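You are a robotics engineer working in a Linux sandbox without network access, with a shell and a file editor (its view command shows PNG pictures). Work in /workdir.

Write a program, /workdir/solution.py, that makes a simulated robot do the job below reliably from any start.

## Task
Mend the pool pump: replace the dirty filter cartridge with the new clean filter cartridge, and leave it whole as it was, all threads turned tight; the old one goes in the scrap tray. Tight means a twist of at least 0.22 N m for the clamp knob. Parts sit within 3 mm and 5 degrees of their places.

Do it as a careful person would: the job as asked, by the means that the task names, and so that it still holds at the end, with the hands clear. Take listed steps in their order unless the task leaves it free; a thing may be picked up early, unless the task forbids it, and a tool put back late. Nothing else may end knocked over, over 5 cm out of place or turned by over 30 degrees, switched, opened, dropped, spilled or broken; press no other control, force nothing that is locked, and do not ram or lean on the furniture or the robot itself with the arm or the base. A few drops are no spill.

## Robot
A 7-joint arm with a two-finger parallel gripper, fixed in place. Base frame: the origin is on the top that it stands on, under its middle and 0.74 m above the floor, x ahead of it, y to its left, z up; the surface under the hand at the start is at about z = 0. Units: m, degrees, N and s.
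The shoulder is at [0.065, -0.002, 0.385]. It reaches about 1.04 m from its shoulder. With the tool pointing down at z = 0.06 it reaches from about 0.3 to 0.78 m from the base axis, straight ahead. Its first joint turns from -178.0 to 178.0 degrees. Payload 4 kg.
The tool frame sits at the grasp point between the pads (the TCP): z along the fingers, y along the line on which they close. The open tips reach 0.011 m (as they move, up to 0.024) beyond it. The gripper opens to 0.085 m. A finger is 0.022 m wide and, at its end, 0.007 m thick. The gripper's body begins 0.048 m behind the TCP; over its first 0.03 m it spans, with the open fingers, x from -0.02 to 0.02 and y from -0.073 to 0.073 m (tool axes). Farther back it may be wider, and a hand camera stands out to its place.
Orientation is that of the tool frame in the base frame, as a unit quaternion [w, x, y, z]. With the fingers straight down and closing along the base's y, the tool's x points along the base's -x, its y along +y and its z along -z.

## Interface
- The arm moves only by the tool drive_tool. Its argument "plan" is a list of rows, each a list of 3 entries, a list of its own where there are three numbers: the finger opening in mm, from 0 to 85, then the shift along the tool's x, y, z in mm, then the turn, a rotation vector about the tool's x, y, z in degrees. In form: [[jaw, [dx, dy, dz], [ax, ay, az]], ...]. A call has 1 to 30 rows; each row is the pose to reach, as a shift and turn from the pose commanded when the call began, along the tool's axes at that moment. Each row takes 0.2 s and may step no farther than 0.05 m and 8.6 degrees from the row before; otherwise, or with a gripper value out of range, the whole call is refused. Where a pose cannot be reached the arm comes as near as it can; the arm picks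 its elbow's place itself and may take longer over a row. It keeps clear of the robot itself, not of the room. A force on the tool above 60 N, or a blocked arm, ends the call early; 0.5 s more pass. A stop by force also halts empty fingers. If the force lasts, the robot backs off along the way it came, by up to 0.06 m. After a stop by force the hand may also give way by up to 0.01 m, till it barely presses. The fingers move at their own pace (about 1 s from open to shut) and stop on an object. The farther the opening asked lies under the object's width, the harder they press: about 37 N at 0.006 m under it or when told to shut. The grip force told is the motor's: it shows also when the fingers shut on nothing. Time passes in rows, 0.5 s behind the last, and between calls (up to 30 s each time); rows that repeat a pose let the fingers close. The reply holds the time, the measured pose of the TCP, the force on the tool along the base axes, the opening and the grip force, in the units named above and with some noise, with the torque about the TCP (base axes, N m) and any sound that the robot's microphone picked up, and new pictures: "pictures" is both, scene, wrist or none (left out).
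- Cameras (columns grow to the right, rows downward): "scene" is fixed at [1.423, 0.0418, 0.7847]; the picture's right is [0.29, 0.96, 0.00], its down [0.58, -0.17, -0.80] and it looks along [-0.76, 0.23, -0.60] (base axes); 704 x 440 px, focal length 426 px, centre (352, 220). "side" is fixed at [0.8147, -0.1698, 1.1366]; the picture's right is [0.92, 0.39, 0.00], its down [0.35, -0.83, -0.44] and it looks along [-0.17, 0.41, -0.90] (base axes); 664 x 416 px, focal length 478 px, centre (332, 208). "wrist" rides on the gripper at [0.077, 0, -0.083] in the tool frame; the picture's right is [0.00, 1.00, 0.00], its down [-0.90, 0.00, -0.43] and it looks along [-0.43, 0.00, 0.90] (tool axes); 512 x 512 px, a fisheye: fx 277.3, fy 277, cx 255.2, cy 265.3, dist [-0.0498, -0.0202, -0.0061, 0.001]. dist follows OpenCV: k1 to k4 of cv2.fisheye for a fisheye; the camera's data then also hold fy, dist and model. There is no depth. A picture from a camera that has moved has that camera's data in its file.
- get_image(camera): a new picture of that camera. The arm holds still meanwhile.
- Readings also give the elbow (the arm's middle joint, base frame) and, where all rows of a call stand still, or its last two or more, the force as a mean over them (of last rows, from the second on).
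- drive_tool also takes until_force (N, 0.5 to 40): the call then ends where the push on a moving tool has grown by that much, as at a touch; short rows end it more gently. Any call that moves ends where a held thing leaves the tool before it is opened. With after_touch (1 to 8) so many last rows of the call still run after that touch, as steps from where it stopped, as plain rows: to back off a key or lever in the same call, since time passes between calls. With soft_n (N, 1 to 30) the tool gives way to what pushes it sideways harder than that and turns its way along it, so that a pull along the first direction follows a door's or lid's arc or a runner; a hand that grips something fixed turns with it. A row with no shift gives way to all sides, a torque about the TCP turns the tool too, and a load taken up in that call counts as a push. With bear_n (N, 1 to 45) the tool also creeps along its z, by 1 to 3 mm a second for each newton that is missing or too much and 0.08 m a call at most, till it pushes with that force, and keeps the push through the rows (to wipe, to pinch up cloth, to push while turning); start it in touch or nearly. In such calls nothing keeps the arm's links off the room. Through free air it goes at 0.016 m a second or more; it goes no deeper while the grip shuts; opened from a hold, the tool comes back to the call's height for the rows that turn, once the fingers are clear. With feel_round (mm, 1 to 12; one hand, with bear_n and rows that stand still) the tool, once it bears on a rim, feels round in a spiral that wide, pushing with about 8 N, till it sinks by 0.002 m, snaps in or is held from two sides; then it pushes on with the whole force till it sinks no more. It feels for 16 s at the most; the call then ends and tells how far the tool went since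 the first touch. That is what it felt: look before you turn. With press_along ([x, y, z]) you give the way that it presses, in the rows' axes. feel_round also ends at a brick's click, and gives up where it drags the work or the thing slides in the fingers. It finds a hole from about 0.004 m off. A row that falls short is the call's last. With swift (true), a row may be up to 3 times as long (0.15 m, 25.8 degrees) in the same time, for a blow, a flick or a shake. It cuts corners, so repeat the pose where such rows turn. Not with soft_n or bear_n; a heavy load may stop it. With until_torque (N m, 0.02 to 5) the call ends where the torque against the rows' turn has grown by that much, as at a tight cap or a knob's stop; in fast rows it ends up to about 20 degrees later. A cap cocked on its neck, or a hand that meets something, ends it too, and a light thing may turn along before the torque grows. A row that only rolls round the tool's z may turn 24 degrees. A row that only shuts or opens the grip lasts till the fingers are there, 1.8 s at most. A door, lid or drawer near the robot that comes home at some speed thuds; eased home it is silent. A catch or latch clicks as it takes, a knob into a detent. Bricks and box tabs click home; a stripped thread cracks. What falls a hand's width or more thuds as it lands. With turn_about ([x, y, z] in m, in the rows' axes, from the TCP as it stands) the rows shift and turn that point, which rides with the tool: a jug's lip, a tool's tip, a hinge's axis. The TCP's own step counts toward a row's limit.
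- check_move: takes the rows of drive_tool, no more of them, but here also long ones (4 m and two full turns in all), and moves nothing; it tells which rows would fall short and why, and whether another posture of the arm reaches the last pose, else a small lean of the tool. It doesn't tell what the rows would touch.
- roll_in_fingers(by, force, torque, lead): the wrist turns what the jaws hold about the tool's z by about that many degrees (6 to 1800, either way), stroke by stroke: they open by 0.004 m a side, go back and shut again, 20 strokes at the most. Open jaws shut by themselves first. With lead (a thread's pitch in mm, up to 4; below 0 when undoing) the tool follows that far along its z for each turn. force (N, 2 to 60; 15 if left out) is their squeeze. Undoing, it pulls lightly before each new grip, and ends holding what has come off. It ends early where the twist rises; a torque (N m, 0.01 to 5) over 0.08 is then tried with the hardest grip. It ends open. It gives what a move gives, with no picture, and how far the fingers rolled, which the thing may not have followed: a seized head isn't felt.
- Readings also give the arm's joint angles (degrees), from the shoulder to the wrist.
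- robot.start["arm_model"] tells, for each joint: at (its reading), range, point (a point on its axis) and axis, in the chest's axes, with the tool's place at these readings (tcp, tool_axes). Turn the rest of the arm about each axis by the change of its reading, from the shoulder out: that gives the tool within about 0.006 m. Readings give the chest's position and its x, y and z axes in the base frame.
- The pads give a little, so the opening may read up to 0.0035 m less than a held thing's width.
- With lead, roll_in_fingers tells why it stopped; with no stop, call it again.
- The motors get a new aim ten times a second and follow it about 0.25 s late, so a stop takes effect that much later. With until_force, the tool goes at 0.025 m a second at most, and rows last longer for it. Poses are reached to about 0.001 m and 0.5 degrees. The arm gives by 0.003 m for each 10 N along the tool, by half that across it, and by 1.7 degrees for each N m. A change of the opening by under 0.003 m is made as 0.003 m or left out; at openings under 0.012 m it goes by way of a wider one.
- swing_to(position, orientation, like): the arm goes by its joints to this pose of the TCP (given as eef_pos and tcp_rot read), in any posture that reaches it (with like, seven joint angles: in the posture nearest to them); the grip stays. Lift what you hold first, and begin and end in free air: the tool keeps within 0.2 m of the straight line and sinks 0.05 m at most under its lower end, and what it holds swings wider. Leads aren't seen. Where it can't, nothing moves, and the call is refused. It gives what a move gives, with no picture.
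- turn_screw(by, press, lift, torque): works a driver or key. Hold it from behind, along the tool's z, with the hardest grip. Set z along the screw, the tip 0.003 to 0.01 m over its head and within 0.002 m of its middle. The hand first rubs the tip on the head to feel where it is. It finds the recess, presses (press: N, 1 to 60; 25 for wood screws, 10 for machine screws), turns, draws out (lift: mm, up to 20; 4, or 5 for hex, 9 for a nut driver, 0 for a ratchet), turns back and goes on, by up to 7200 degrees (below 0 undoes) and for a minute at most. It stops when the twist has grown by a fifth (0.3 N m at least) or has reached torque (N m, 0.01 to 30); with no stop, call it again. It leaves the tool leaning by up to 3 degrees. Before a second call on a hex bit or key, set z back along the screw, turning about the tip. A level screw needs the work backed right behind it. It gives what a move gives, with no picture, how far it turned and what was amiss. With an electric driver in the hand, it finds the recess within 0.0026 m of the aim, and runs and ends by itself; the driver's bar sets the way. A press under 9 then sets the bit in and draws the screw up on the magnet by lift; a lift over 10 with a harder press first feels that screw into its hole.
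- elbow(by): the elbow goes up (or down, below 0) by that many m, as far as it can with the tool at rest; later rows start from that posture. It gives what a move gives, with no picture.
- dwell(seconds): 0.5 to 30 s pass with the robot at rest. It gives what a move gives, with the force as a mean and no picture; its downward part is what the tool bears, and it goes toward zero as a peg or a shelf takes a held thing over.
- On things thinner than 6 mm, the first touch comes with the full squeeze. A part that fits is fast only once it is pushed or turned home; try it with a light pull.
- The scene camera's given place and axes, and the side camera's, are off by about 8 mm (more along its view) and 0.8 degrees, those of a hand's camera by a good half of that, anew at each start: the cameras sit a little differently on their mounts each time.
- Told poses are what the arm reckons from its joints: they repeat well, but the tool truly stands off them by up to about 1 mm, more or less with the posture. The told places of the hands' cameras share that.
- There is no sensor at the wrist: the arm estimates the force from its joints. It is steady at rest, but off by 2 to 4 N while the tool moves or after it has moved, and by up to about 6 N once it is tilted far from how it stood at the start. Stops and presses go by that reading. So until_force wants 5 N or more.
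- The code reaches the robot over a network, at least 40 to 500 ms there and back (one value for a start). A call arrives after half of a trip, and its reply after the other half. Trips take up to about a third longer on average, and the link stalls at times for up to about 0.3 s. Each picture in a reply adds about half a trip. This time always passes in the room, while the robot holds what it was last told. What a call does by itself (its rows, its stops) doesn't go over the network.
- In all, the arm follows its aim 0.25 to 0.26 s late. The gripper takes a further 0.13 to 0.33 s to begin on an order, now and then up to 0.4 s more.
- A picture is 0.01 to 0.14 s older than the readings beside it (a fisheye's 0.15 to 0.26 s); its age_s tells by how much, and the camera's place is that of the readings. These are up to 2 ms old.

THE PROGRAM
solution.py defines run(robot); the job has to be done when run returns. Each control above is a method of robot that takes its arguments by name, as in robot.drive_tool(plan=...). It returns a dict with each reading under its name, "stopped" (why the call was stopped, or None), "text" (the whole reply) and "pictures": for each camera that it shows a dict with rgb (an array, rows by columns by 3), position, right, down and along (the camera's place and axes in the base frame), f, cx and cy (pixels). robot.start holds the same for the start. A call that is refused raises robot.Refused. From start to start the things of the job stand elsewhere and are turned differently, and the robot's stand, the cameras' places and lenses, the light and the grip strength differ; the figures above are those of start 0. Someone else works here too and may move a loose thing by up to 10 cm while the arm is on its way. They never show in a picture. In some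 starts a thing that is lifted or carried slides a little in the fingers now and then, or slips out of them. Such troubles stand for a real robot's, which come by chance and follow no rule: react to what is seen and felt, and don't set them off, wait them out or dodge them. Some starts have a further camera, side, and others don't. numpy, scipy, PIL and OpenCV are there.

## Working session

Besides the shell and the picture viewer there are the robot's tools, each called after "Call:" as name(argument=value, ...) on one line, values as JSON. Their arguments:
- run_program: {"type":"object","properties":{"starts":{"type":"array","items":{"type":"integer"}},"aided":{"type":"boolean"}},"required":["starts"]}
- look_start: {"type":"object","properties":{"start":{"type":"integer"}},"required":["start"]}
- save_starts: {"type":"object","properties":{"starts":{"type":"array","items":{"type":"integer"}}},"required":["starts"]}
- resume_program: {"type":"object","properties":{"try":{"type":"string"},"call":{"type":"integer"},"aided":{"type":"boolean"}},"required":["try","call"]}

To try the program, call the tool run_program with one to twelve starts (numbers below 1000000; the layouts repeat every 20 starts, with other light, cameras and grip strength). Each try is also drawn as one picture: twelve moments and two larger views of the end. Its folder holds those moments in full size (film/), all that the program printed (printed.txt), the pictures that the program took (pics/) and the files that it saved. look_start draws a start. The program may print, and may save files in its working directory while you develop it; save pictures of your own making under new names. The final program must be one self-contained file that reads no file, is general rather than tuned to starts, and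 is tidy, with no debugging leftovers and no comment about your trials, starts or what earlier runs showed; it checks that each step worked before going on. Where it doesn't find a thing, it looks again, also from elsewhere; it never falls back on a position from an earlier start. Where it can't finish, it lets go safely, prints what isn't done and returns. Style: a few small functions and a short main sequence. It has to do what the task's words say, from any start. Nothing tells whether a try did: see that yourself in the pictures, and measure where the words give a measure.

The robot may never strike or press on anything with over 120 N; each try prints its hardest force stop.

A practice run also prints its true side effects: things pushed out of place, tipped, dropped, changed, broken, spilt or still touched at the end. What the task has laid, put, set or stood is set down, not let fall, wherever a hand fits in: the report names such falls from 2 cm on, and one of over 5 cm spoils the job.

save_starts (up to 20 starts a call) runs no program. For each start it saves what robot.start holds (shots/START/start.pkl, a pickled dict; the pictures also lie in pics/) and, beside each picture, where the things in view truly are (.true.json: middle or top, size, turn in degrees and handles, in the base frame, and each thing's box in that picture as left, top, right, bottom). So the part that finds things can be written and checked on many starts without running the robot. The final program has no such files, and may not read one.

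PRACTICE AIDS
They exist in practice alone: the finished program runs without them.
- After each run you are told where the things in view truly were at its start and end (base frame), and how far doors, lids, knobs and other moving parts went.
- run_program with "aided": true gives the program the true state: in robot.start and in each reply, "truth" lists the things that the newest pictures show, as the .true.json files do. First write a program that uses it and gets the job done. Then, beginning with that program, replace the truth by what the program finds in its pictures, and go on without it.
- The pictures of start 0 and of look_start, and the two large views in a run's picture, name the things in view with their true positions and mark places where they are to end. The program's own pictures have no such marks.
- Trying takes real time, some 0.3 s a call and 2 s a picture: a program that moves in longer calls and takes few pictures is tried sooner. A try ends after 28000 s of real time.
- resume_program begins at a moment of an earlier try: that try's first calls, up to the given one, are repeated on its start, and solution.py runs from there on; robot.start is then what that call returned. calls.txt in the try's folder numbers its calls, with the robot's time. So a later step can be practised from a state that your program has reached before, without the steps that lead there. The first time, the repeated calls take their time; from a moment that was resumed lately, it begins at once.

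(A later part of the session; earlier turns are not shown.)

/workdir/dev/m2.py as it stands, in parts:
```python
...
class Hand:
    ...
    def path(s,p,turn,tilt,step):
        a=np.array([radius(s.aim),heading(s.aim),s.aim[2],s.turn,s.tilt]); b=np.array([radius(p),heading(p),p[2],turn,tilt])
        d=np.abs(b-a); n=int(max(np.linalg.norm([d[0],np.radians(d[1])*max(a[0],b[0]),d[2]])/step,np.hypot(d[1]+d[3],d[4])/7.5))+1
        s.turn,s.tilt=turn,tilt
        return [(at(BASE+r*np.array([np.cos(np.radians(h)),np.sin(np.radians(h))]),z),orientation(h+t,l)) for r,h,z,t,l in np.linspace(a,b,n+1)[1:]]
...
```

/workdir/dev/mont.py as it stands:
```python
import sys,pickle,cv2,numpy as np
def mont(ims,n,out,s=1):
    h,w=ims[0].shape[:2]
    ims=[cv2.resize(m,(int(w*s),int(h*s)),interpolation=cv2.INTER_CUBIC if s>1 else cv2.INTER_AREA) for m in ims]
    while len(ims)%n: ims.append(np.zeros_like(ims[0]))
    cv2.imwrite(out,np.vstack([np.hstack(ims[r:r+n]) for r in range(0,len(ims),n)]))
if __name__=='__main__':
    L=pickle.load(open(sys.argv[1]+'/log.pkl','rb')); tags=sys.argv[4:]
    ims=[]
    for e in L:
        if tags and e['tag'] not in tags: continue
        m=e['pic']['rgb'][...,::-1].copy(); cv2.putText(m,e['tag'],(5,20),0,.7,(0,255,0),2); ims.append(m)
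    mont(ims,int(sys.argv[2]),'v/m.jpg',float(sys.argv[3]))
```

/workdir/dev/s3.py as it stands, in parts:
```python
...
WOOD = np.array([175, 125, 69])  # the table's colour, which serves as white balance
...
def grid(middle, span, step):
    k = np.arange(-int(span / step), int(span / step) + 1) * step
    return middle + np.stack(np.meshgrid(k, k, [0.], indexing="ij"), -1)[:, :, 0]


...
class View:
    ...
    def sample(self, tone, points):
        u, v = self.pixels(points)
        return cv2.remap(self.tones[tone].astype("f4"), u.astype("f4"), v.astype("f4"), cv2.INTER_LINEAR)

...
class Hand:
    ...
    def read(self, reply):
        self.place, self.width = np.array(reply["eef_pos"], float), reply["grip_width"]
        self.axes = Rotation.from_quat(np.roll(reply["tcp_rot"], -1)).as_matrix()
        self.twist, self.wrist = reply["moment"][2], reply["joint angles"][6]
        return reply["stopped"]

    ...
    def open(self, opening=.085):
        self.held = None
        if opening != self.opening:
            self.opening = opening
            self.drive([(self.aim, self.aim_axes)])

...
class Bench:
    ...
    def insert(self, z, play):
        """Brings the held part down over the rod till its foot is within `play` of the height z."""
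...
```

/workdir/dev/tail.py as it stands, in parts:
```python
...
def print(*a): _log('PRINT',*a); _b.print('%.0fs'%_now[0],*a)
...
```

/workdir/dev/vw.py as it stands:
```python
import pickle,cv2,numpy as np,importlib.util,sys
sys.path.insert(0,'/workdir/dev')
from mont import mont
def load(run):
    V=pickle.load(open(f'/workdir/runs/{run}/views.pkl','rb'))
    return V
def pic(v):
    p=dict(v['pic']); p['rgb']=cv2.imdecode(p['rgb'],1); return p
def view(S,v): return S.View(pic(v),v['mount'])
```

Call:
run_program(starts=[61,0,9,3,2,13], aided=true)

```text
start 61: the program ran to its end; ended at 1956 s after 1479 calls; force stops 0; side effects: none; picture: runs/028_start61/film.png
truly, at the start (base frame, m): clean filter cartridge middle [0.749, -0.273, 0.048], turned 111.0 degrees; filter dome middle [0.513, -0.124, 0.103], turned -45.0 degrees; clamp knob middle [0.513, -0.124, 0.172], turned -45.0 degrees; dirty filter cartridge middle [0.513, -0.124, 0.078], turned -45.0 degrees; scrap dish top [0.329, 0.06, 0.004], turned -45.0 degrees
truly, at the end (base frame, m): clean filter cartridge middle [0.513, -0.123, 0.078], turned 105.0 degrees; filter dome middle [0.195, -0.261, 0.054], turned 71.0 degrees; clamp knob middle [0.624, 0.016, 0.012], turned -91.0 degrees; dirty filter cartridge middle [0.337, 0.058, 0.052], turned -13.0 degrees; scrap dish top [0.329, 0.06, 0.004], turned -45.0 degrees; pool pump middle [0.55, -0.162, 0.086], turned -45.0 degrees
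170s Setback: the filter dome slipped out of the fingers.
264s Setback: TEST drop filter dome z 0.312 off [-1.1 -2.8 -0. ] pump [ 511.2 -124.1    0. ] {'centre': [0.514, -0.123, 0.142], 'tilt': 14}.
359s Setback: TEST drop filter dome z 0.312 off [-3.6 -2.2 -0. ] pump [ 511.2 -124.1    0. ] {'centre': [0.522, -0.107, 0.129], 'tilt': 31}.
466s Setback: the filter dome hung askew on the rod.
495s Setback: the dirty cartridge slipped out of the fingers.
525s Setback: TEST drop dirty cartridge z 0.213 off [-3.9  4.2  0. ] pump [ 511.3 -123.6    0. ] {'centre': [0.512, -0.124, 0.078], 'tilt': 0}.
553s Setback: the dirty cartridge slipped out of the fingers.
583s Setback: TEST drop dirty cartridge z 0.221 off [ 5.9 -2.2  0. ] pump [ 510.9 -123.     0. ] {'centre': [0.512, -0.124, 0.078], 'tilt': 0}.
647s Setback: the clean cartridge has moved.
686s Setback: TEST drop clean cartridge z 0.270 off [-0.8  2.6 -0. ] pump [ 511.2 -123.7    0. ] {'centre': [0.513, -0.124, 0.078], 'tilt': 0}.
728s Setback: TEST drop filter dome z 0.270 off [-9.2 -6.2 -0. ] pump [ 511.4 -124.     0. ] {'centre': [0.496, -0.134, 0.129], 'tilt': 31}.
818s Setback: the filter dome hung askew on the rod.
854s Setback: TEST drop filter dome z 0.273 off [-0.7 -2.8 -0. ] pump [ 511.  -123.9    0. ] {'centre': [0.512, -0.122, 0.143], 'tilt': 12}.
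943s Setback: TEST drop filter dome z 0.310 off [-1.9 -6.4 -0. ] pump [ 511.  -123.9    0. ] {'centre': [0.509, -0.143, 0.128], 'tilt': 31}.
1033s Setback: the filter dome hung askew on the rod.
1060s Setback: the filter dome slipped out of the fingers.
1171s Setback: the fingers met something on the way to the filter dome.
1278s Setback: the fingers met something on the way to the filter dome.
1388s Setback: the fingers met something on the way to the filter dome.
1504s Setback: the fingers met something on the way to the filter dome.
1618s Setback: the fingers met something on the way to the filter dome.
1729s Setback: the fingers met something on the way to the filter dome.
1838s Setback: the fingers met something on the way to the filter dome.
1948s Setback: the fingers met something on the way to the filter dome.
1954s Not done: put the dome back; set the knob on its thread; turn the knob tight.
end 1956s feels 0

start 0: the program ran to its end; ended at 1133 s after 760 calls; force stops 0; side effects: pool dome was dropped, not set down; pool filter was dropped, not set down; picture: runs/028_start0/film.png
truly, at the start (base frame, m): clean filter cartridge middle [0.834, 0.209, 0.048], turned -107.0 degrees; filter dome middle [0.5, 0.275, 0.103], turned 0.0 degrees; clamp knob middle [0.5, 0.275, 0.172], turned 0.0 degrees; dirty filter cartridge middle [0.5, 0.275, 0.078], turned 0.0 degrees; scrap dish top [0.24, 0.275, 0.004], turned 0.0 degrees
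truly, at the end (base frame, m): clean filter cartridge middle [0.501, 0.274, 0.078], turned -90.0 degrees; filter dome middle [0.501, 0.275, 0.103], turned 22.0 degrees; clamp knob middle [0.5, 0.275, 0.172], turned -94.0 degrees; dirty filter cartridge middle [0.243, 0.27, 0.052], turned 20.0 degrees; scrap dish top [0.24, 0.275, 0.004], turned 0.0 degrees; pool pump middle [0.553, 0.275, 0.086], turned 0.0 degrees; scrap tray middle [0.24, 0.275, 0.018], turned 0.0 degrees
186s Setback: TEST drop filter dome z 0.252 off [-2.2  4.6  0. ] pump [500.2 274.6   0. ] {'centre': [0.502, 0.273, 0.143], 'tilt': 12}.
302s Setback: TEST drop filter dome z 0.312 off [-2.   0.4 -0. ] pump [500.2 274.6   0. ] {'centre': [0.488, 0.29, 0.129], 'tilt': 31}.
431s Setback: the filter dome hung askew on the rod.
465s Setback: TEST drop dirty cartridge z 0.240 off [ 1.7 -0.2  0. ] pump [500.9 273.8   0. ] {'centre': [0.508, 0.272, 0.092], 'tilt': 0}.
500s Setback: TEST drop dirty cartridge z 0.250 off [-0.9  3.7 -0. ] pump [500.9 273.8   0. ] {'centre': [0.508, 0.277, 0.091], 'tilt': 0}.
532s Setback: TEST drop dirty cartridge z 0.213 off [-1.3 -1.7  0. ] pump [500.9 273.8   0. ] {'centre': [0.508, 0.275, 0.091], 'tilt': 0}.
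622s Setback: TEST drop clean cartridge z 0.270 off [-2.4  5.5 -0. ] pump [499.9 274.9   0. ] {'centre': [0.5, 0.274, 0.078], 'tilt': 0}.
666s Setback: TEST drop filter dome z 0.275 off [1.5 1.6 0. ] pump [500.  274.9   0. ] {'centre': [0.498, 0.273, 0.115], 'tilt': 4}.
699s Setback: TEST drop filter dome z 0.270 off [-2.6  4.1  0. ] pump [500.  274.9   0. ] {'centre': [0.502, 0.273, 0.143], 'tilt': 12}.
792s Setback: TEST drop filter dome z 0.312 off [ 3.1  2.6 -0. ] pump [500.  274.9   0. ] {'centre': [0.493, 0.293, 0.129], 'tilt': 30}.
890s Setback: the filter dome hung askew on the rod.
909s Setback: the filter dome has moved.
1121s The knob withstands 0.54 N m.
1128s The clean cartridge is in, the knob is tight and the dirty cartridge is in the tray.
end 1133s feels 0

start 9: the program ran to its end; ended at 1010 s after 714 calls; force stops 0; side effects: pool filter old was dropped, not set down; pool filter was dropped, not set down; picture: runs/028_start9/film.png
truly, at the start (base frame, m): clean filter cartridge middle [0.293, 0.254, 0.048], turned 106.0 degrees; filter dome middle [0.275, 0.5, 0.103], turned -90.0 degrees; clamp knob middle [0.275, 0.5, 0.172], turned -90.0 degrees; dirty filter cartridge middle [0.275, 0.5, 0.078], turned -90.0 degrees; scrap dish top [0.275, 0.76, 0.004], turned -90.0 degrees; pool pump middle [0.275, 0.446, 0.086], turned -90.0 degrees; leaflet middle [0.562, 0.272, 0.133], turned -90.0 degrees
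truly, at the end (base frame, m): clean filter cartridge middle [0.277, 0.5, 0.078], turned 92.0 degrees; filter dome middle [0.276, 0.501, 0.103], turned 7.0 degrees; clamp knob middle [0.276, 0.501, 0.172], turned 177.0 degrees; dirty filter cartridge middle [0.267, 0.76, 0.052], turned -90.0 degrees; scrap dish top [0.275, 0.76, 0.004], turned -90.0 degrees; pool pump middle [0.275, 0.447, 0.086], turned -90.0 degrees
178s Setback: TEST drop filter dome z 0.216 off [-5.2 -2.1 -0. ] pump [274.6 500.2   0. ] {'centre': [0.278, 0.501, 0.115], 'tilt': 4}.
206s Setback: TEST drop filter dome z 0.262 off [-0.7  1.6  0. ] pump [274.6 500.2   0. ] {'centre': [0.275, 0.495, 0.126], 'tilt': 8}.
237s Setback: TEST drop filter dome z 0.217 off [ 3.5  2.2 -0. ] pump [274.6 500.2   0. ] {'centre': [0.277, 0.498, 0.115], 'tilt': 4}.
266s Setback: TEST drop filter dome z 0.287 off [ 3.7 -0.6 -0. ] pump [274.6 500.2   0. ] {'centre': [0.272, 0.5, 0.143], 'tilt': 11}.
383s Setback: the filter dome hung askew on the rod.
416s Setback: TEST drop dirty cartridge z 0.286 off [ 2.3 -0.  -0. ] pump [273.9 499.9   0. ] {'centre': [0.276, 0.499, 0.078], 'tilt': 0}.
448s Setback: TEST drop dirty cartridge z 0.260 off [-4.2  0.9  0. ] pump [275.6 499.6   0. ] {'centre': [0.268, 0.502, 0.091], 'tilt': 1}.
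482s Setback: TEST drop dirty cartridge z 0.264 off [-4.7  0.8 -0. ] pump [275.6 499.6   0. ] {'centre': [0.282, 0.5, 0.091], 'tilt': 1}.
508s Setback: the dirty cartridge slipped out of the fingers.
592s Setback: TEST drop clean cartridge z 0.270 off [-3.3 -1.2 -0. ] pump [274.9 500.1   0. ] {'centre': [0.275, 0.5, 0.078], 'tilt': 0}.
633s Setback: TEST drop filter dome z 0.270 off [-3.4  0.8 -0. ] pump [274.7 500.    0. ] {'centre': [0.278, 0.499, 0.115], 'tilt': 4}.
665s Setback: TEST drop filter dome z 0.270 off [-3.7  4.6 -0. ] pump [274.7 500.    0. ] {'centre': [0.274, 0.5, 0.143], 'tilt': 11}.
752s Setback: the filter dome hung askew on the rod.
770s Setback: the filter dome has moved.
999s The knob withstands 0.66 N m.
1006s The clean cartridge is in, the knob is tight and the dirty cartridge is in the tray.
end 1010s feels 1

start 3: the program ran to its end; ended at 1505 s after 925 calls; force stops 0; side effects: pool filter was dropped, not set down; pool dome was dropped, not set down; pool filter old was dropped, not set down; picture: runs/028_start3/film.png
truly, at the start (base frame, m): clean filter cartridge middle [0.535, 0.614, 0.048], turned -133.0 degrees; filter dome middle [0.265, 0.513, 0.103], turned 45.0 degrees; clamp knob middle [0.265, 0.513, 0.172], turned 45.0 degrees; dirty filter cartridge middle [0.265, 0.513, 0.078], turned 45.0 degrees; scrap dish top [0.081, 0.329, 0.004], turned 45.0 degrees
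truly, at the end (base frame, m): clean filter cartridge middle [0.266, 0.512, 0.078], turned -131.0 degrees; filter dome middle [0.265, 0.512, 0.103], turned 136.0 degrees; clamp knob middle [0.265, 0.513, 0.172], turned -46.0 degrees; dirty filter cartridge middle [0.082, 0.323, 0.052], turned 68.0 degrees; scrap dish top [0.081, 0.329, 0.004], turned 45.0 degrees; pool pump middle [0.303, 0.55, 0.086], turned 45.0 degrees; scrap tray middle [0.081, 0.329, 0.018], turned 45.0 degrees
197s Setback: TEST drop filter dome z 0.226 off [-6.4  4.8  0. ] pump [265.8 512.3   0. ] {'centre': [0.268, 0.511, 0.142], 'tilt': 11}.
326s Setback: TEST drop filter dome z 0.312 off [ 1.7  5.5 -0. ] pump [265.8 512.3   0. ] {'centre': [0.257, 0.53, 0.129], 'tilt': 31}.
457s Setback: the filter dome hung askew on the rod.
494s Setback: TEST drop dirty cartridge z 0.238 off [-0.6 -1.7  0. ] pump [265.6 511.3   0. ] {'centre': [0.265, 0.513, 0.078], 'tilt': 0}.
529s Setback: TEST drop dirty cartridge z 0.214 off [ 2.8 -3.3 -0. ] pump [265.7 513.    0. ] {'centre': [0.266, 0.513, 0.078], 'tilt': 0}.
565s Setback: TEST drop dirty cartridge z 0.260 off [-1.3  1.4 -0. ] pump [265.9 512.2   0. ] {'centre': [0.265, 0.512, 0.078], 'tilt': 0}.
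639s Setback: the clean cartridge has moved.
681s Setback: TEST drop clean cartridge z 0.269 off [1.2 5.7 0. ] pump [265.4 512.5   0. ] {'centre': [0.268, 0.52, 0.091], 'tilt': 1}.
767s Setback: TEST drop filter dome z 0.282 off [-2.3  2.5  0. ] pump [265.4 512.5   0. ] {'centre': [0.266, 0.511, 0.143], 'tilt': 12}.
890s Setback: TEST drop filter dome z 0.312 off [-1.5 -3.4 -0. ] pump [265.4 512.5   0. ] {'centre': [0.264, 0.513, 0.142], 'tilt': 13}.
1008s Setback: TEST drop filter dome z 0.312 off [-6.5 -4.9 -0. ] pump [265.4 512.5   0. ] {'centre': [0.246, 0.515, 0.129], 'tilt': 30}.
1120s Setback: the filter dome hung askew on the rod.
1157s Setback: TEST drop filter dome z 0.271 off [-3.1  6.4 -0. ] pump [265.2 512.4   0. ] {'centre': [0.266, 0.511, 0.115], 'tilt': 3}.
1240s Setback: the filter dome does not go home.
1491s The knob withstands 0.54 N m.
1499s The clean cartridge is in, the knob is tight and the dirty cartridge is in the tray.
end 1504s feels 2

start 2: the program ran to its end; ended at 1066 s after 774 calls; force stops 0; side effects: pool dome was dropped, not set down; pool filter old was dropped, not set down; pool filter was dropped, not set down; picture: runs/028_start2/film.png
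truly, at the start (base frame, m): clean filter cartridge middle [0.51, -0.364, 0.048], turned 171.0 degrees; filter dome middle [0.477, -0.088, 0.103], turned -45.0 degrees; clamp knob middle [0.477, -0.088, 0.172], turned -45.0 degrees; dirty filter cartridge middle [0.477, -0.088, 0.078], turned -45.0 degrees; scrap dish top [0.293, 0.096, 0.004], turned -45.0 degrees
truly, at the end (base frame, m): clean filter cartridge middle [0.478, -0.088, 0.078], turned 67.0 degrees; filter dome middle [0.477, -0.088, 0.103], turned 48.0 degrees; clamp knob middle [0.478, -0.088, 0.172], turned -142.0 degrees; dirty filter cartridge middle [0.296, 0.092, 0.052], turned -15.0 degrees; scrap dish top [0.293, 0.096, 0.004], turned -45.0 degrees; pool pump middle [0.516, -0.126, 0.086], turned -45.0 degrees
173s Setback: TEST drop filter dome z 0.212 off [0.5 0.7 0. ] pump [477.4 -89.4   0. ] {'centre': [0.477, -0.089, 0.103], 'tilt': 0}.
200s Setback: TEST drop filter dome z 0.258 off [ 2.3  2.7 -0. ] pump [476.7 -90.1   0. ] {'centre': [0.475, -0.091, 0.143], 'tilt': 12}.
308s Setback: TEST drop filter dome z 0.312 off [ 4.3  1.8 -0. ] pump [476.7 -90.1   0. ] {'centre': [0.492, -0.075, 0.128], 'tilt': 31}.
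423s Setback: the filter dome hung askew on the rod.
454s Setback: TEST drop dirty cartridge z 0.302 off [ 4.4 -1.   0. ] pump [476.6 -90.3   0. ] {'centre': [0.484, -0.091, 0.091], 'tilt': 1}.
488s Setback: TEST drop dirty cartridge z 0.252 off [-3.3  0.3 -0. ] pump [476.6 -90.3   0. ] {'centre': [0.482, -0.094, 0.091], 'tilt': 1}.
519s Setback: TEST drop dirty cartridge z 0.286 off [ 2.9  3.2 -0. ] pump [476.6 -90.3   0. ] {'centre': [0.478, -0.087, 0.078], 'tilt': 0}.
606s Setback: TEST drop clean cartridge z 0.270 off [ 1.5 -3.5 -0. ] pump [477.5 -89.4   0. ] {'centre': [0.476, -0.088, 0.078], 'tilt': 0}.
649s Setback: TEST drop filter dome z 0.303 off [ 0.7 -1.6  0. ] pump [477.5 -89.    0. ] {'centre': [0.479, -0.088, 0.115], 'tilt': 3}.
682s Setback: TEST drop filter dome z 0.275 off [-6.7  3.3  0. ] pump [477.5 -89.    0. ] {'centre': [0.477, -0.088, 0.143], 'tilt': 13}.
762s Setback: TEST drop filter dome z 0.312 off [6.8 4.2 0. ] pump [477.5 -89.    0. ] {'centre': [0.471, -0.07, 0.129], 'tilt': 31}.
846s Setback: the filter dome hung askew on the rod.
1054s The knob withstands 0.50 N m.
1062s The clean cartridge is in, the knob is tight and the dirty cartridge is in the tray.
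end 1066s feels 0

start 13: the program ran to its end; ended at 1291 s after 899 calls; force stops 0; side effects: pool dome was dropped, not set down; pool filter old was dropped, not set down; picture: runs/028_start13/film.png
truly, at the start (base frame, m): clean filter cartridge middle [0.283, 0.154, 0.048], turned -146.0 degrees; filter dome middle [0.275, 0.5, 0.103], turned -90.0 degrees; clamp knob middle [0.275, 0.5, 0.172], turned -90.0 degrees; dirty filter cartridge middle [0.275, 0.5, 0.078], turned -90.0 degrees; scrap dish top [0.275, 0.76, 0.004], turned -90.0 degrees; leaflet middle [0.526, 0.225, 0.133], turned -87.0 degrees
truly, at the end (base frame, m): clean filter cartridge middle [0.276, 0.501, 0.078], turned 160.0 degrees; filter dome middle [0.275, 0.501, 0.103], turned -35.0 degrees; clamp knob middle [0.275, 0.5, 0.172], turned -180.0 degrees; dirty filter cartridge middle [0.268, 0.759, 0.052], turned -92.0 degrees; scrap dish top [0.275, 0.76, 0.004], turned -90.0 degrees; pool pump middle [0.275, 0.447, 0.086], turned -90.0 degrees
186s Setback: TEST drop filter dome z 0.283 off [-1.5 -2.2 -0. ] pump [274.4 500.1   0. ] {'centre': [0.277, 0.502, 0.143], 'tilt': 10}.
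301s Setback: TEST drop filter dome z 0.312 off [-0.1  1.1 -0. ] pump [274.4 500.1   0. ] {'centre': [0.258, 0.491, 0.129], 'tilt': 30}.
419s Setback: the filter dome hung askew on the rod.
454s Setback: TEST drop dirty cartridge z 0.282 off [ 0.3  0.5 -0. ] pump [275.8 500.5   0. ] {'centre': [0.276, 0.5, 0.078], 'tilt': 0}.
485s Setback: TEST drop dirty cartridge z 0.236 off [3.2 6.7 0. ] pump [275.3 499.8   0. ] {'centre': [0.275, 0.501, 0.078], 'tilt': 0}.
518s Setback: TEST drop dirty cartridge z 0.299 off [ 2.  -0.5  0. ] pump [275.  500.4   0. ] {'centre': [0.275, 0.5, 0.078], 'tilt': 0}.
599s Setback: the clean cartridge slipped out of the fingers.
681s Setback: TEST drop filter dome z 0.270 off [ 2.9  3.9 -0. ] pump [274.9 499.9   0. ] {'centre': [0.274, 0.499, 0.143], 'tilt': 11}.
763s Setback: TEST drop filter dome z 0.312 off [1.1 0.1 0. ] pump [274.9 499.9   0. ] {'centre': [0.289, 0.514, 0.128], 'tilt': 31}.
854s Setback: the filter dome hung askew on the rod.
872s Setback: the filter dome has moved.
907s Setback: TEST drop filter dome z 0.269 off [-3.6 -5.   0. ] pump [274.9 500.5   0. ] {'centre': [0.275, 0.5, 0.143], 'tilt': 11}.
989s Setback: TEST drop filter dome z 0.311 off [1.6 2.2 0. ] pump [274.9 500.5   0. ] {'centre': [0.266, 0.482, 0.128], 'tilt': 30}.
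1078s Setback: the filter dome hung askew on the rod.
1280s The knob withstands 0.61 N m.
1287s The clean cartridge is in, the knob is tight and the dirty cartridge is in the tray.
end 1291s feels 0
```

```bash
cd /workdir && awk '$1>=1030 && $1<=1062' runs/028_start61/trace.txt | cut -c1-200; grep -n "locate_lying\|bare_strip" runs/028_start61/trace.txt | tail -8;  awk '$1>=1150 && $1<=1175' runs/028_start61/trace.txt | cut -c1-200; echo; awk '$1>=1157 && $1<=1270' runs/028_start3/trace.txt | grep -v "   fit" | cut -c1-200
```

```text
1030.6 open  0.062  -> None w 62.4 Mz -0.01
1032.9 PRINT Setback: the filter dome hung askew on the rod.
1034.3 open   -> None w 85.3 Mz 0.08
1042.0    fit v197 filter dome (0, 1) [ 331.8 -207.1    0. ] 1.00
1042.0 measure v197 filter dome [ 331.  -207.9    0. ]  -> [ 331.8 -207.1    0. ] 
1042.0 locate v197 filter dome [ 331.  -203.9    0. ] 0.13  -> [ 331.8 -207.1    0. ] 
1044.9    fit v198 pump's bowl (0, 1) [ 511.4 -123.8    0. ] 0.91
1044.9 measure v198 pump's bowl [ 511.  -123.9    0. ]  -> [ 511.4 -123.8    0. ] 
1044.9 locate v198 pump's bowl [ 511.  -123.9    0. ] 0.13  -> [ 511.4 -123.8    0. ] 
1044.9 open   -> None w 85.3 Mz -0.02
1044.9 clear_turn  [ 331.8 -207.1  114. ]  -> 0 
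1049.4    fit v199 filter dome (0, 1) [ 331.7 -207.1    0. ] 0.92
1049.4 measure v199 filter dome [ 331.8 -207.1    0. ] {'enough': 0.5} -> [ 331.7 -207.1    0. ] 
1053.8    fit v200 filter dome (0, 1) [ 331.7 -207.     0. ] 0.79
1053.8 measure v200 filter dome [ 331.7 -207.1    0. ] {'enough': 0.5} -> [ 331.7 -207.     0. ] 
1055.8 open  0.022  -> None w 35.1 Mz 0.03
1056.9    fit v201 filter dome (0, 1) [ 331.7 -207.     0. ] 0.63
1056.9 take_hold  filter dome [ 331.7 -207.     0. ]  -> None [ -0.4   0.2 114.3]
1059.8 STOP stopped in row 5: the held thing left the tool; the commanded pose is  [0.3316, -0.2075, 0.2434] [0.1, 0.5, -1.1]
1059.8 PRINT Setback: the filter dome slipped out of the fingers.
1061.5 open   -> None w 85.3 Mz 0.00
1044:1820.5 locate_lying v383 filter dome [ 500.4 -109.8   45. ] 0.04 0.35  -> ([ 498.4 -111.8   45. ],144) 
1045:1824.3 bare_strip   -> ([ 351.4 -233.8    0. ],-50) 
1098:1913.0 locate_lying v405 filter dome [ 511.4 -123.8    0. ] 0.48 0.17  -> ([ 169.4 -261.8   45. ],260) 
1099:1917.8 locate_lying v406 filter dome [ 169.4 -261.8   45. ] 0.04 0.35  -> None 
1100:1923.7 locate_lying v407 filter dome [ 511.4 -123.8    0. ] 0.48 0.17  -> ([ 496.4 -114.8   45. ],120) 
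1101:1926.5 locate_lying v408 filter dome [ 496.4 -114.8   45. ] 0.04 0.35  -> ([ 500.4 -110.8   45. ],146) 
1102:1929.8 locate_lying v409 filter dome [ 500.4 -110.8   45. ] 0.04 0.35  -> ([ 498.4 -110.8   45. ],146) 
1103:1933.8 bare_strip   -> ([ 341.4 -233.8    0. ],-50) 
1152.7 locate_lying v226 filter dome [ 499.4 -110.8   45. ] 0.04 0.35  -> ([ 498.4 -110.8   45. ],146) 
1156.3 bare_strip   -> ([ 341.4 -233.8    0. ],-50) 
1156.3 clear_turn  [457.3 -83.1  49. ] (-22.19)  -> -22.19 
1158.1 open  0.057  -> None w 57.2 Mz -0.02
1170.6 STOP stopped in row 19: the force on the tool changed by as much as was ask [0.4576, -0.083, 0.0806] [1.3, -0.8, 0.1]
1170.6 PRINT Setback: the fingers met something on the way to the filter dome.
1171.9 open   -> None w 85.3 Mz 0.00

1157.4 open   -> None w 85.1 Mz -0.02
1157.4 PRINT Setback: TEST drop filter dome z 0.271 off [-3.1  6.4 -0. ] pump [265.2 512.4   0. ] {'centre': [0.266, 0.511, 0.115], 'tilt': 3}.
1157.4 open   -> None w 85.1 Mz -0.02
1168.1 locate v185 filter dome [289.9 301.4   0. ] 0.13  -> None 
1172.0 measure v186 filter dome [265.2 512.4  45. ]  -> [265.  513.7  55.1] 
1172.0 locate v186 filter dome [265.2 512.4  45. ] 0.13  -> [265.  513.7  55.1] 
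1175.2 measure v187 filter dome [265.  513.7  55.1]  -> [265.1 513.2  55.1] 
1175.2 locate v187 filter dome [265.  513.7  55.1] 0.02  -> [265.1 513.2  55.1] 
1175.2 open   -> None w 85.1 Mz -0.06
1180.7 measure v188 filter dome [265.  513.7  55.1] {'enough': 0.5} -> [265.  513.6  57.6] 
1185.7 measure v189 filter dome [265.  513.6  57.6] {'enough': 0.5} -> [264.5 512.6  56.9] 
1188.3 open  0.022  -> None w 35.5 Mz 0.00
1189.5 take_hold  filter dome [264.5 512.6  56.9]  -> None [ -1.1  -0.2 115.9]
1200.7 STOP stopped in row 16: the force on the tool changed by as much as was ask [0.2654, 0.513, 0.1732] [-0.2, -1.9, 1.5]
1202.0 held_place   -> [264.9 511.9  56.5] slide [264.9 511.9  57. ] err [-0.1  0.1 -0.3]
1202.0 lower  [265.2 512.4  45. ] {'lead_in': 0.041} -> 0.01147 
1219.9 feel_down   -> None [265.5 512.2 172.5]
1221.2 held_place   -> [265.5 512.   57.3] slide [265.5 512.   56.6] err [-0.1  0.1  0. ]
1238.6 feel_down   -> None [265.7 512.8 172.4]
1239.9 held_place   -> [264.6 511.3  56.1] slide [264.6 511.3  56.5] err [0. 0. 0.]
1239.9 PRINT Setback: the filter dome does not go home.
1245.2 bare_spot   -> [100.2 597.4   0. ] 
1245.2 clear_turn  [100.2 597.4 114. ]  -> 135 
1256.0 STOP stopped in row 10: the force on the tool changed by as much as was ask [0.0996, 0.5973, 0.1156] [-0.6, -3.0, 0.0]
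1257.3 held_place   -> [100.9 597.8   0.5] slide [100.9 597.8   0.1] err [0.3 0.1 0.4]
1257.3 lower  [100.2 597.4   0. ] 135  -> 0.0005021 
1259.3 open  0.062  -> None w 62.9 Mz 0.08
1263.1 open   -> None w 85.1 Mz 0.13
```

View /workdir/runs/028_start61/film.png

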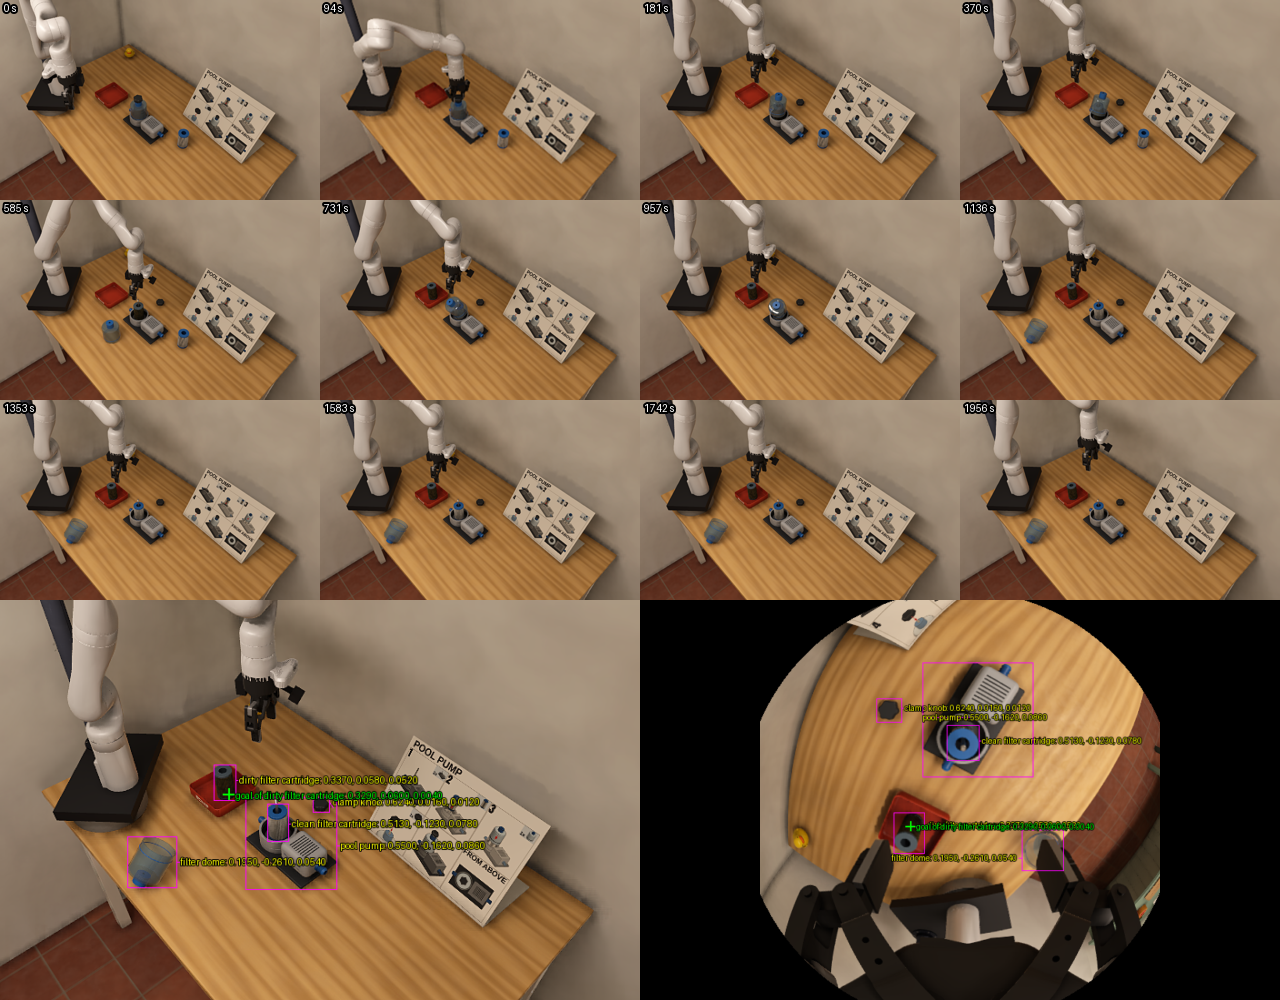

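```bash
cd /workdir && cat > /tmp/i.py <<'E'
import sys,re; sys.path.insert(0,'/workdir/dev')
from vw import *
import s3 as S
V=load('028_start61'); T=open('runs/028_start61/trace.txt').read()
print([m.group(0) for m in re.finditer(r'locate_lying v\d+ .*',T)][:12])
ims=[]
for k in (223,224,245,246,405,406):
    m=pic(V[k])['rgb'][...,::-1]; m=cv2.resize(m,(704,512)) if m.shape[1]!=512 else np.pad(m,((0,0),(96,96),(0,0))); m=m.copy(); cv2.putText(m,str(k),(5,20),0,.7,(0,255,0),2); ims.append(m)
mont(ims,2,'v/m.jpg')
E
python /tmp/i.py
```

```text
['locate_lying v222 filter dome [ 511.4 -123.8    0. ] 0.48 0.17  -> ([ 169.4 -261.8   45. ],260) ', 'locate_lying v223 filter dome [ 169.4 -261.8   45. ] 0.04 0.35  -> None ', 'locate_lying v224 filter dome [ 511.4 -123.8    0. ] 0.48 0.17  -> ([ 496.4 -114.8   45. ],120) ', 'locate_lying v225 filter dome [ 496.4 -114.8   45. ] 0.04 0.35  -> ([ 499.4 -110.8   45. ],146) ', 'locate_lying v226 filter dome [ 499.4 -110.8   45. ] 0.04 0.35  -> ([ 498.4 -110.8   45. ],146) ', 'locate_lying v248 filter dome [ 511.4 -123.8    0. ] 0.48 0.17  -> ([ 169.4 -261.8   45. ],260) ', 'locate_lying v249 filter dome [ 169.4 -261.8   45. ] 0.04 0.35  -> None ', 'locate_lying v250 filter dome [ 511.4 -123.8    0. ] 0.48 0.17  -> ([ 496.4 -114.8   45. ],120) ', 'locate_lying v251 filter dome [ 496.4 -114.8   45. ] 0.04 0.35  -> ([ 500.4 -109.8   45. ],148) ', 'locate_lying v252 filter dome [ 500.4 -109.8   45. ] 0.04 0.35  -> ([ 498.4 -110.8   45. ],146) ', 'locate_lying v274 filter dome [ 511.4 -123.8    0. ] 0.48 0.17  -> ([ 169.4 -261.8   45. ],260) ', 'locate_lying v275 filter dome [ 169.4 -261.8   45. ] 0.04 0.35  -> None ']
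```

View /workdir/v/m.jpg

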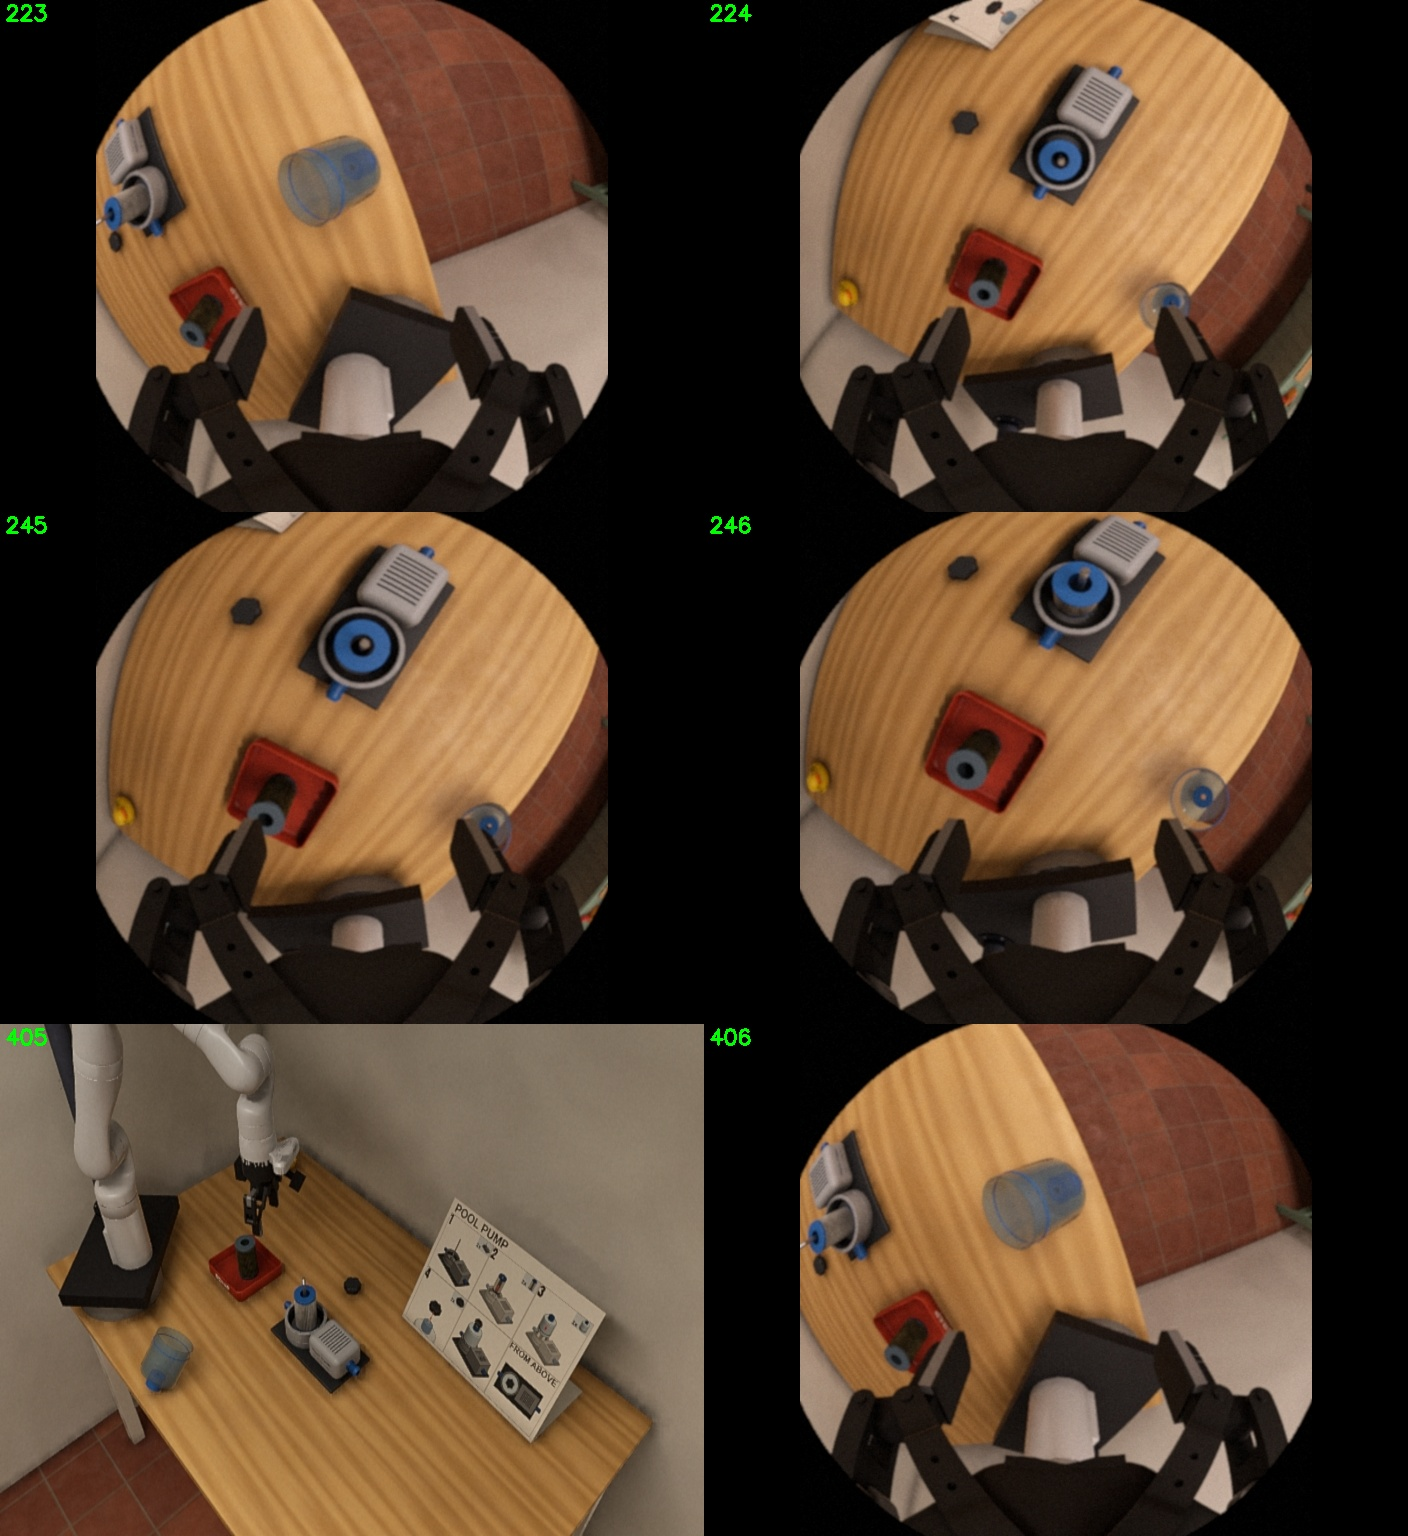

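```bash
cd /workdir && cat > /tmp/i.py <<'E'
import sys,re; sys.path.insert(0,'/workdir/dev')
from vw import *
import s3 as S
V=load('028_start61'); ims=[]
for k in (223,222,249):
    v=view(S,V[k]); P=S.grid(np.array([.195,-.261,.045]),.1,.0006)
    ims+=[np.clip(v.sample('rgb',P)*S.WOOD.mean(),0,255).astype('u1')[...,::-1]]+[cv2.cvtColor((v.sample(t,P)*255).astype('u1'),8) for t in('blue','cool','cold')]
mont(ims,4,'v/m.jpg')
E
python /tmp/i.py
```

```text
(no output)
```

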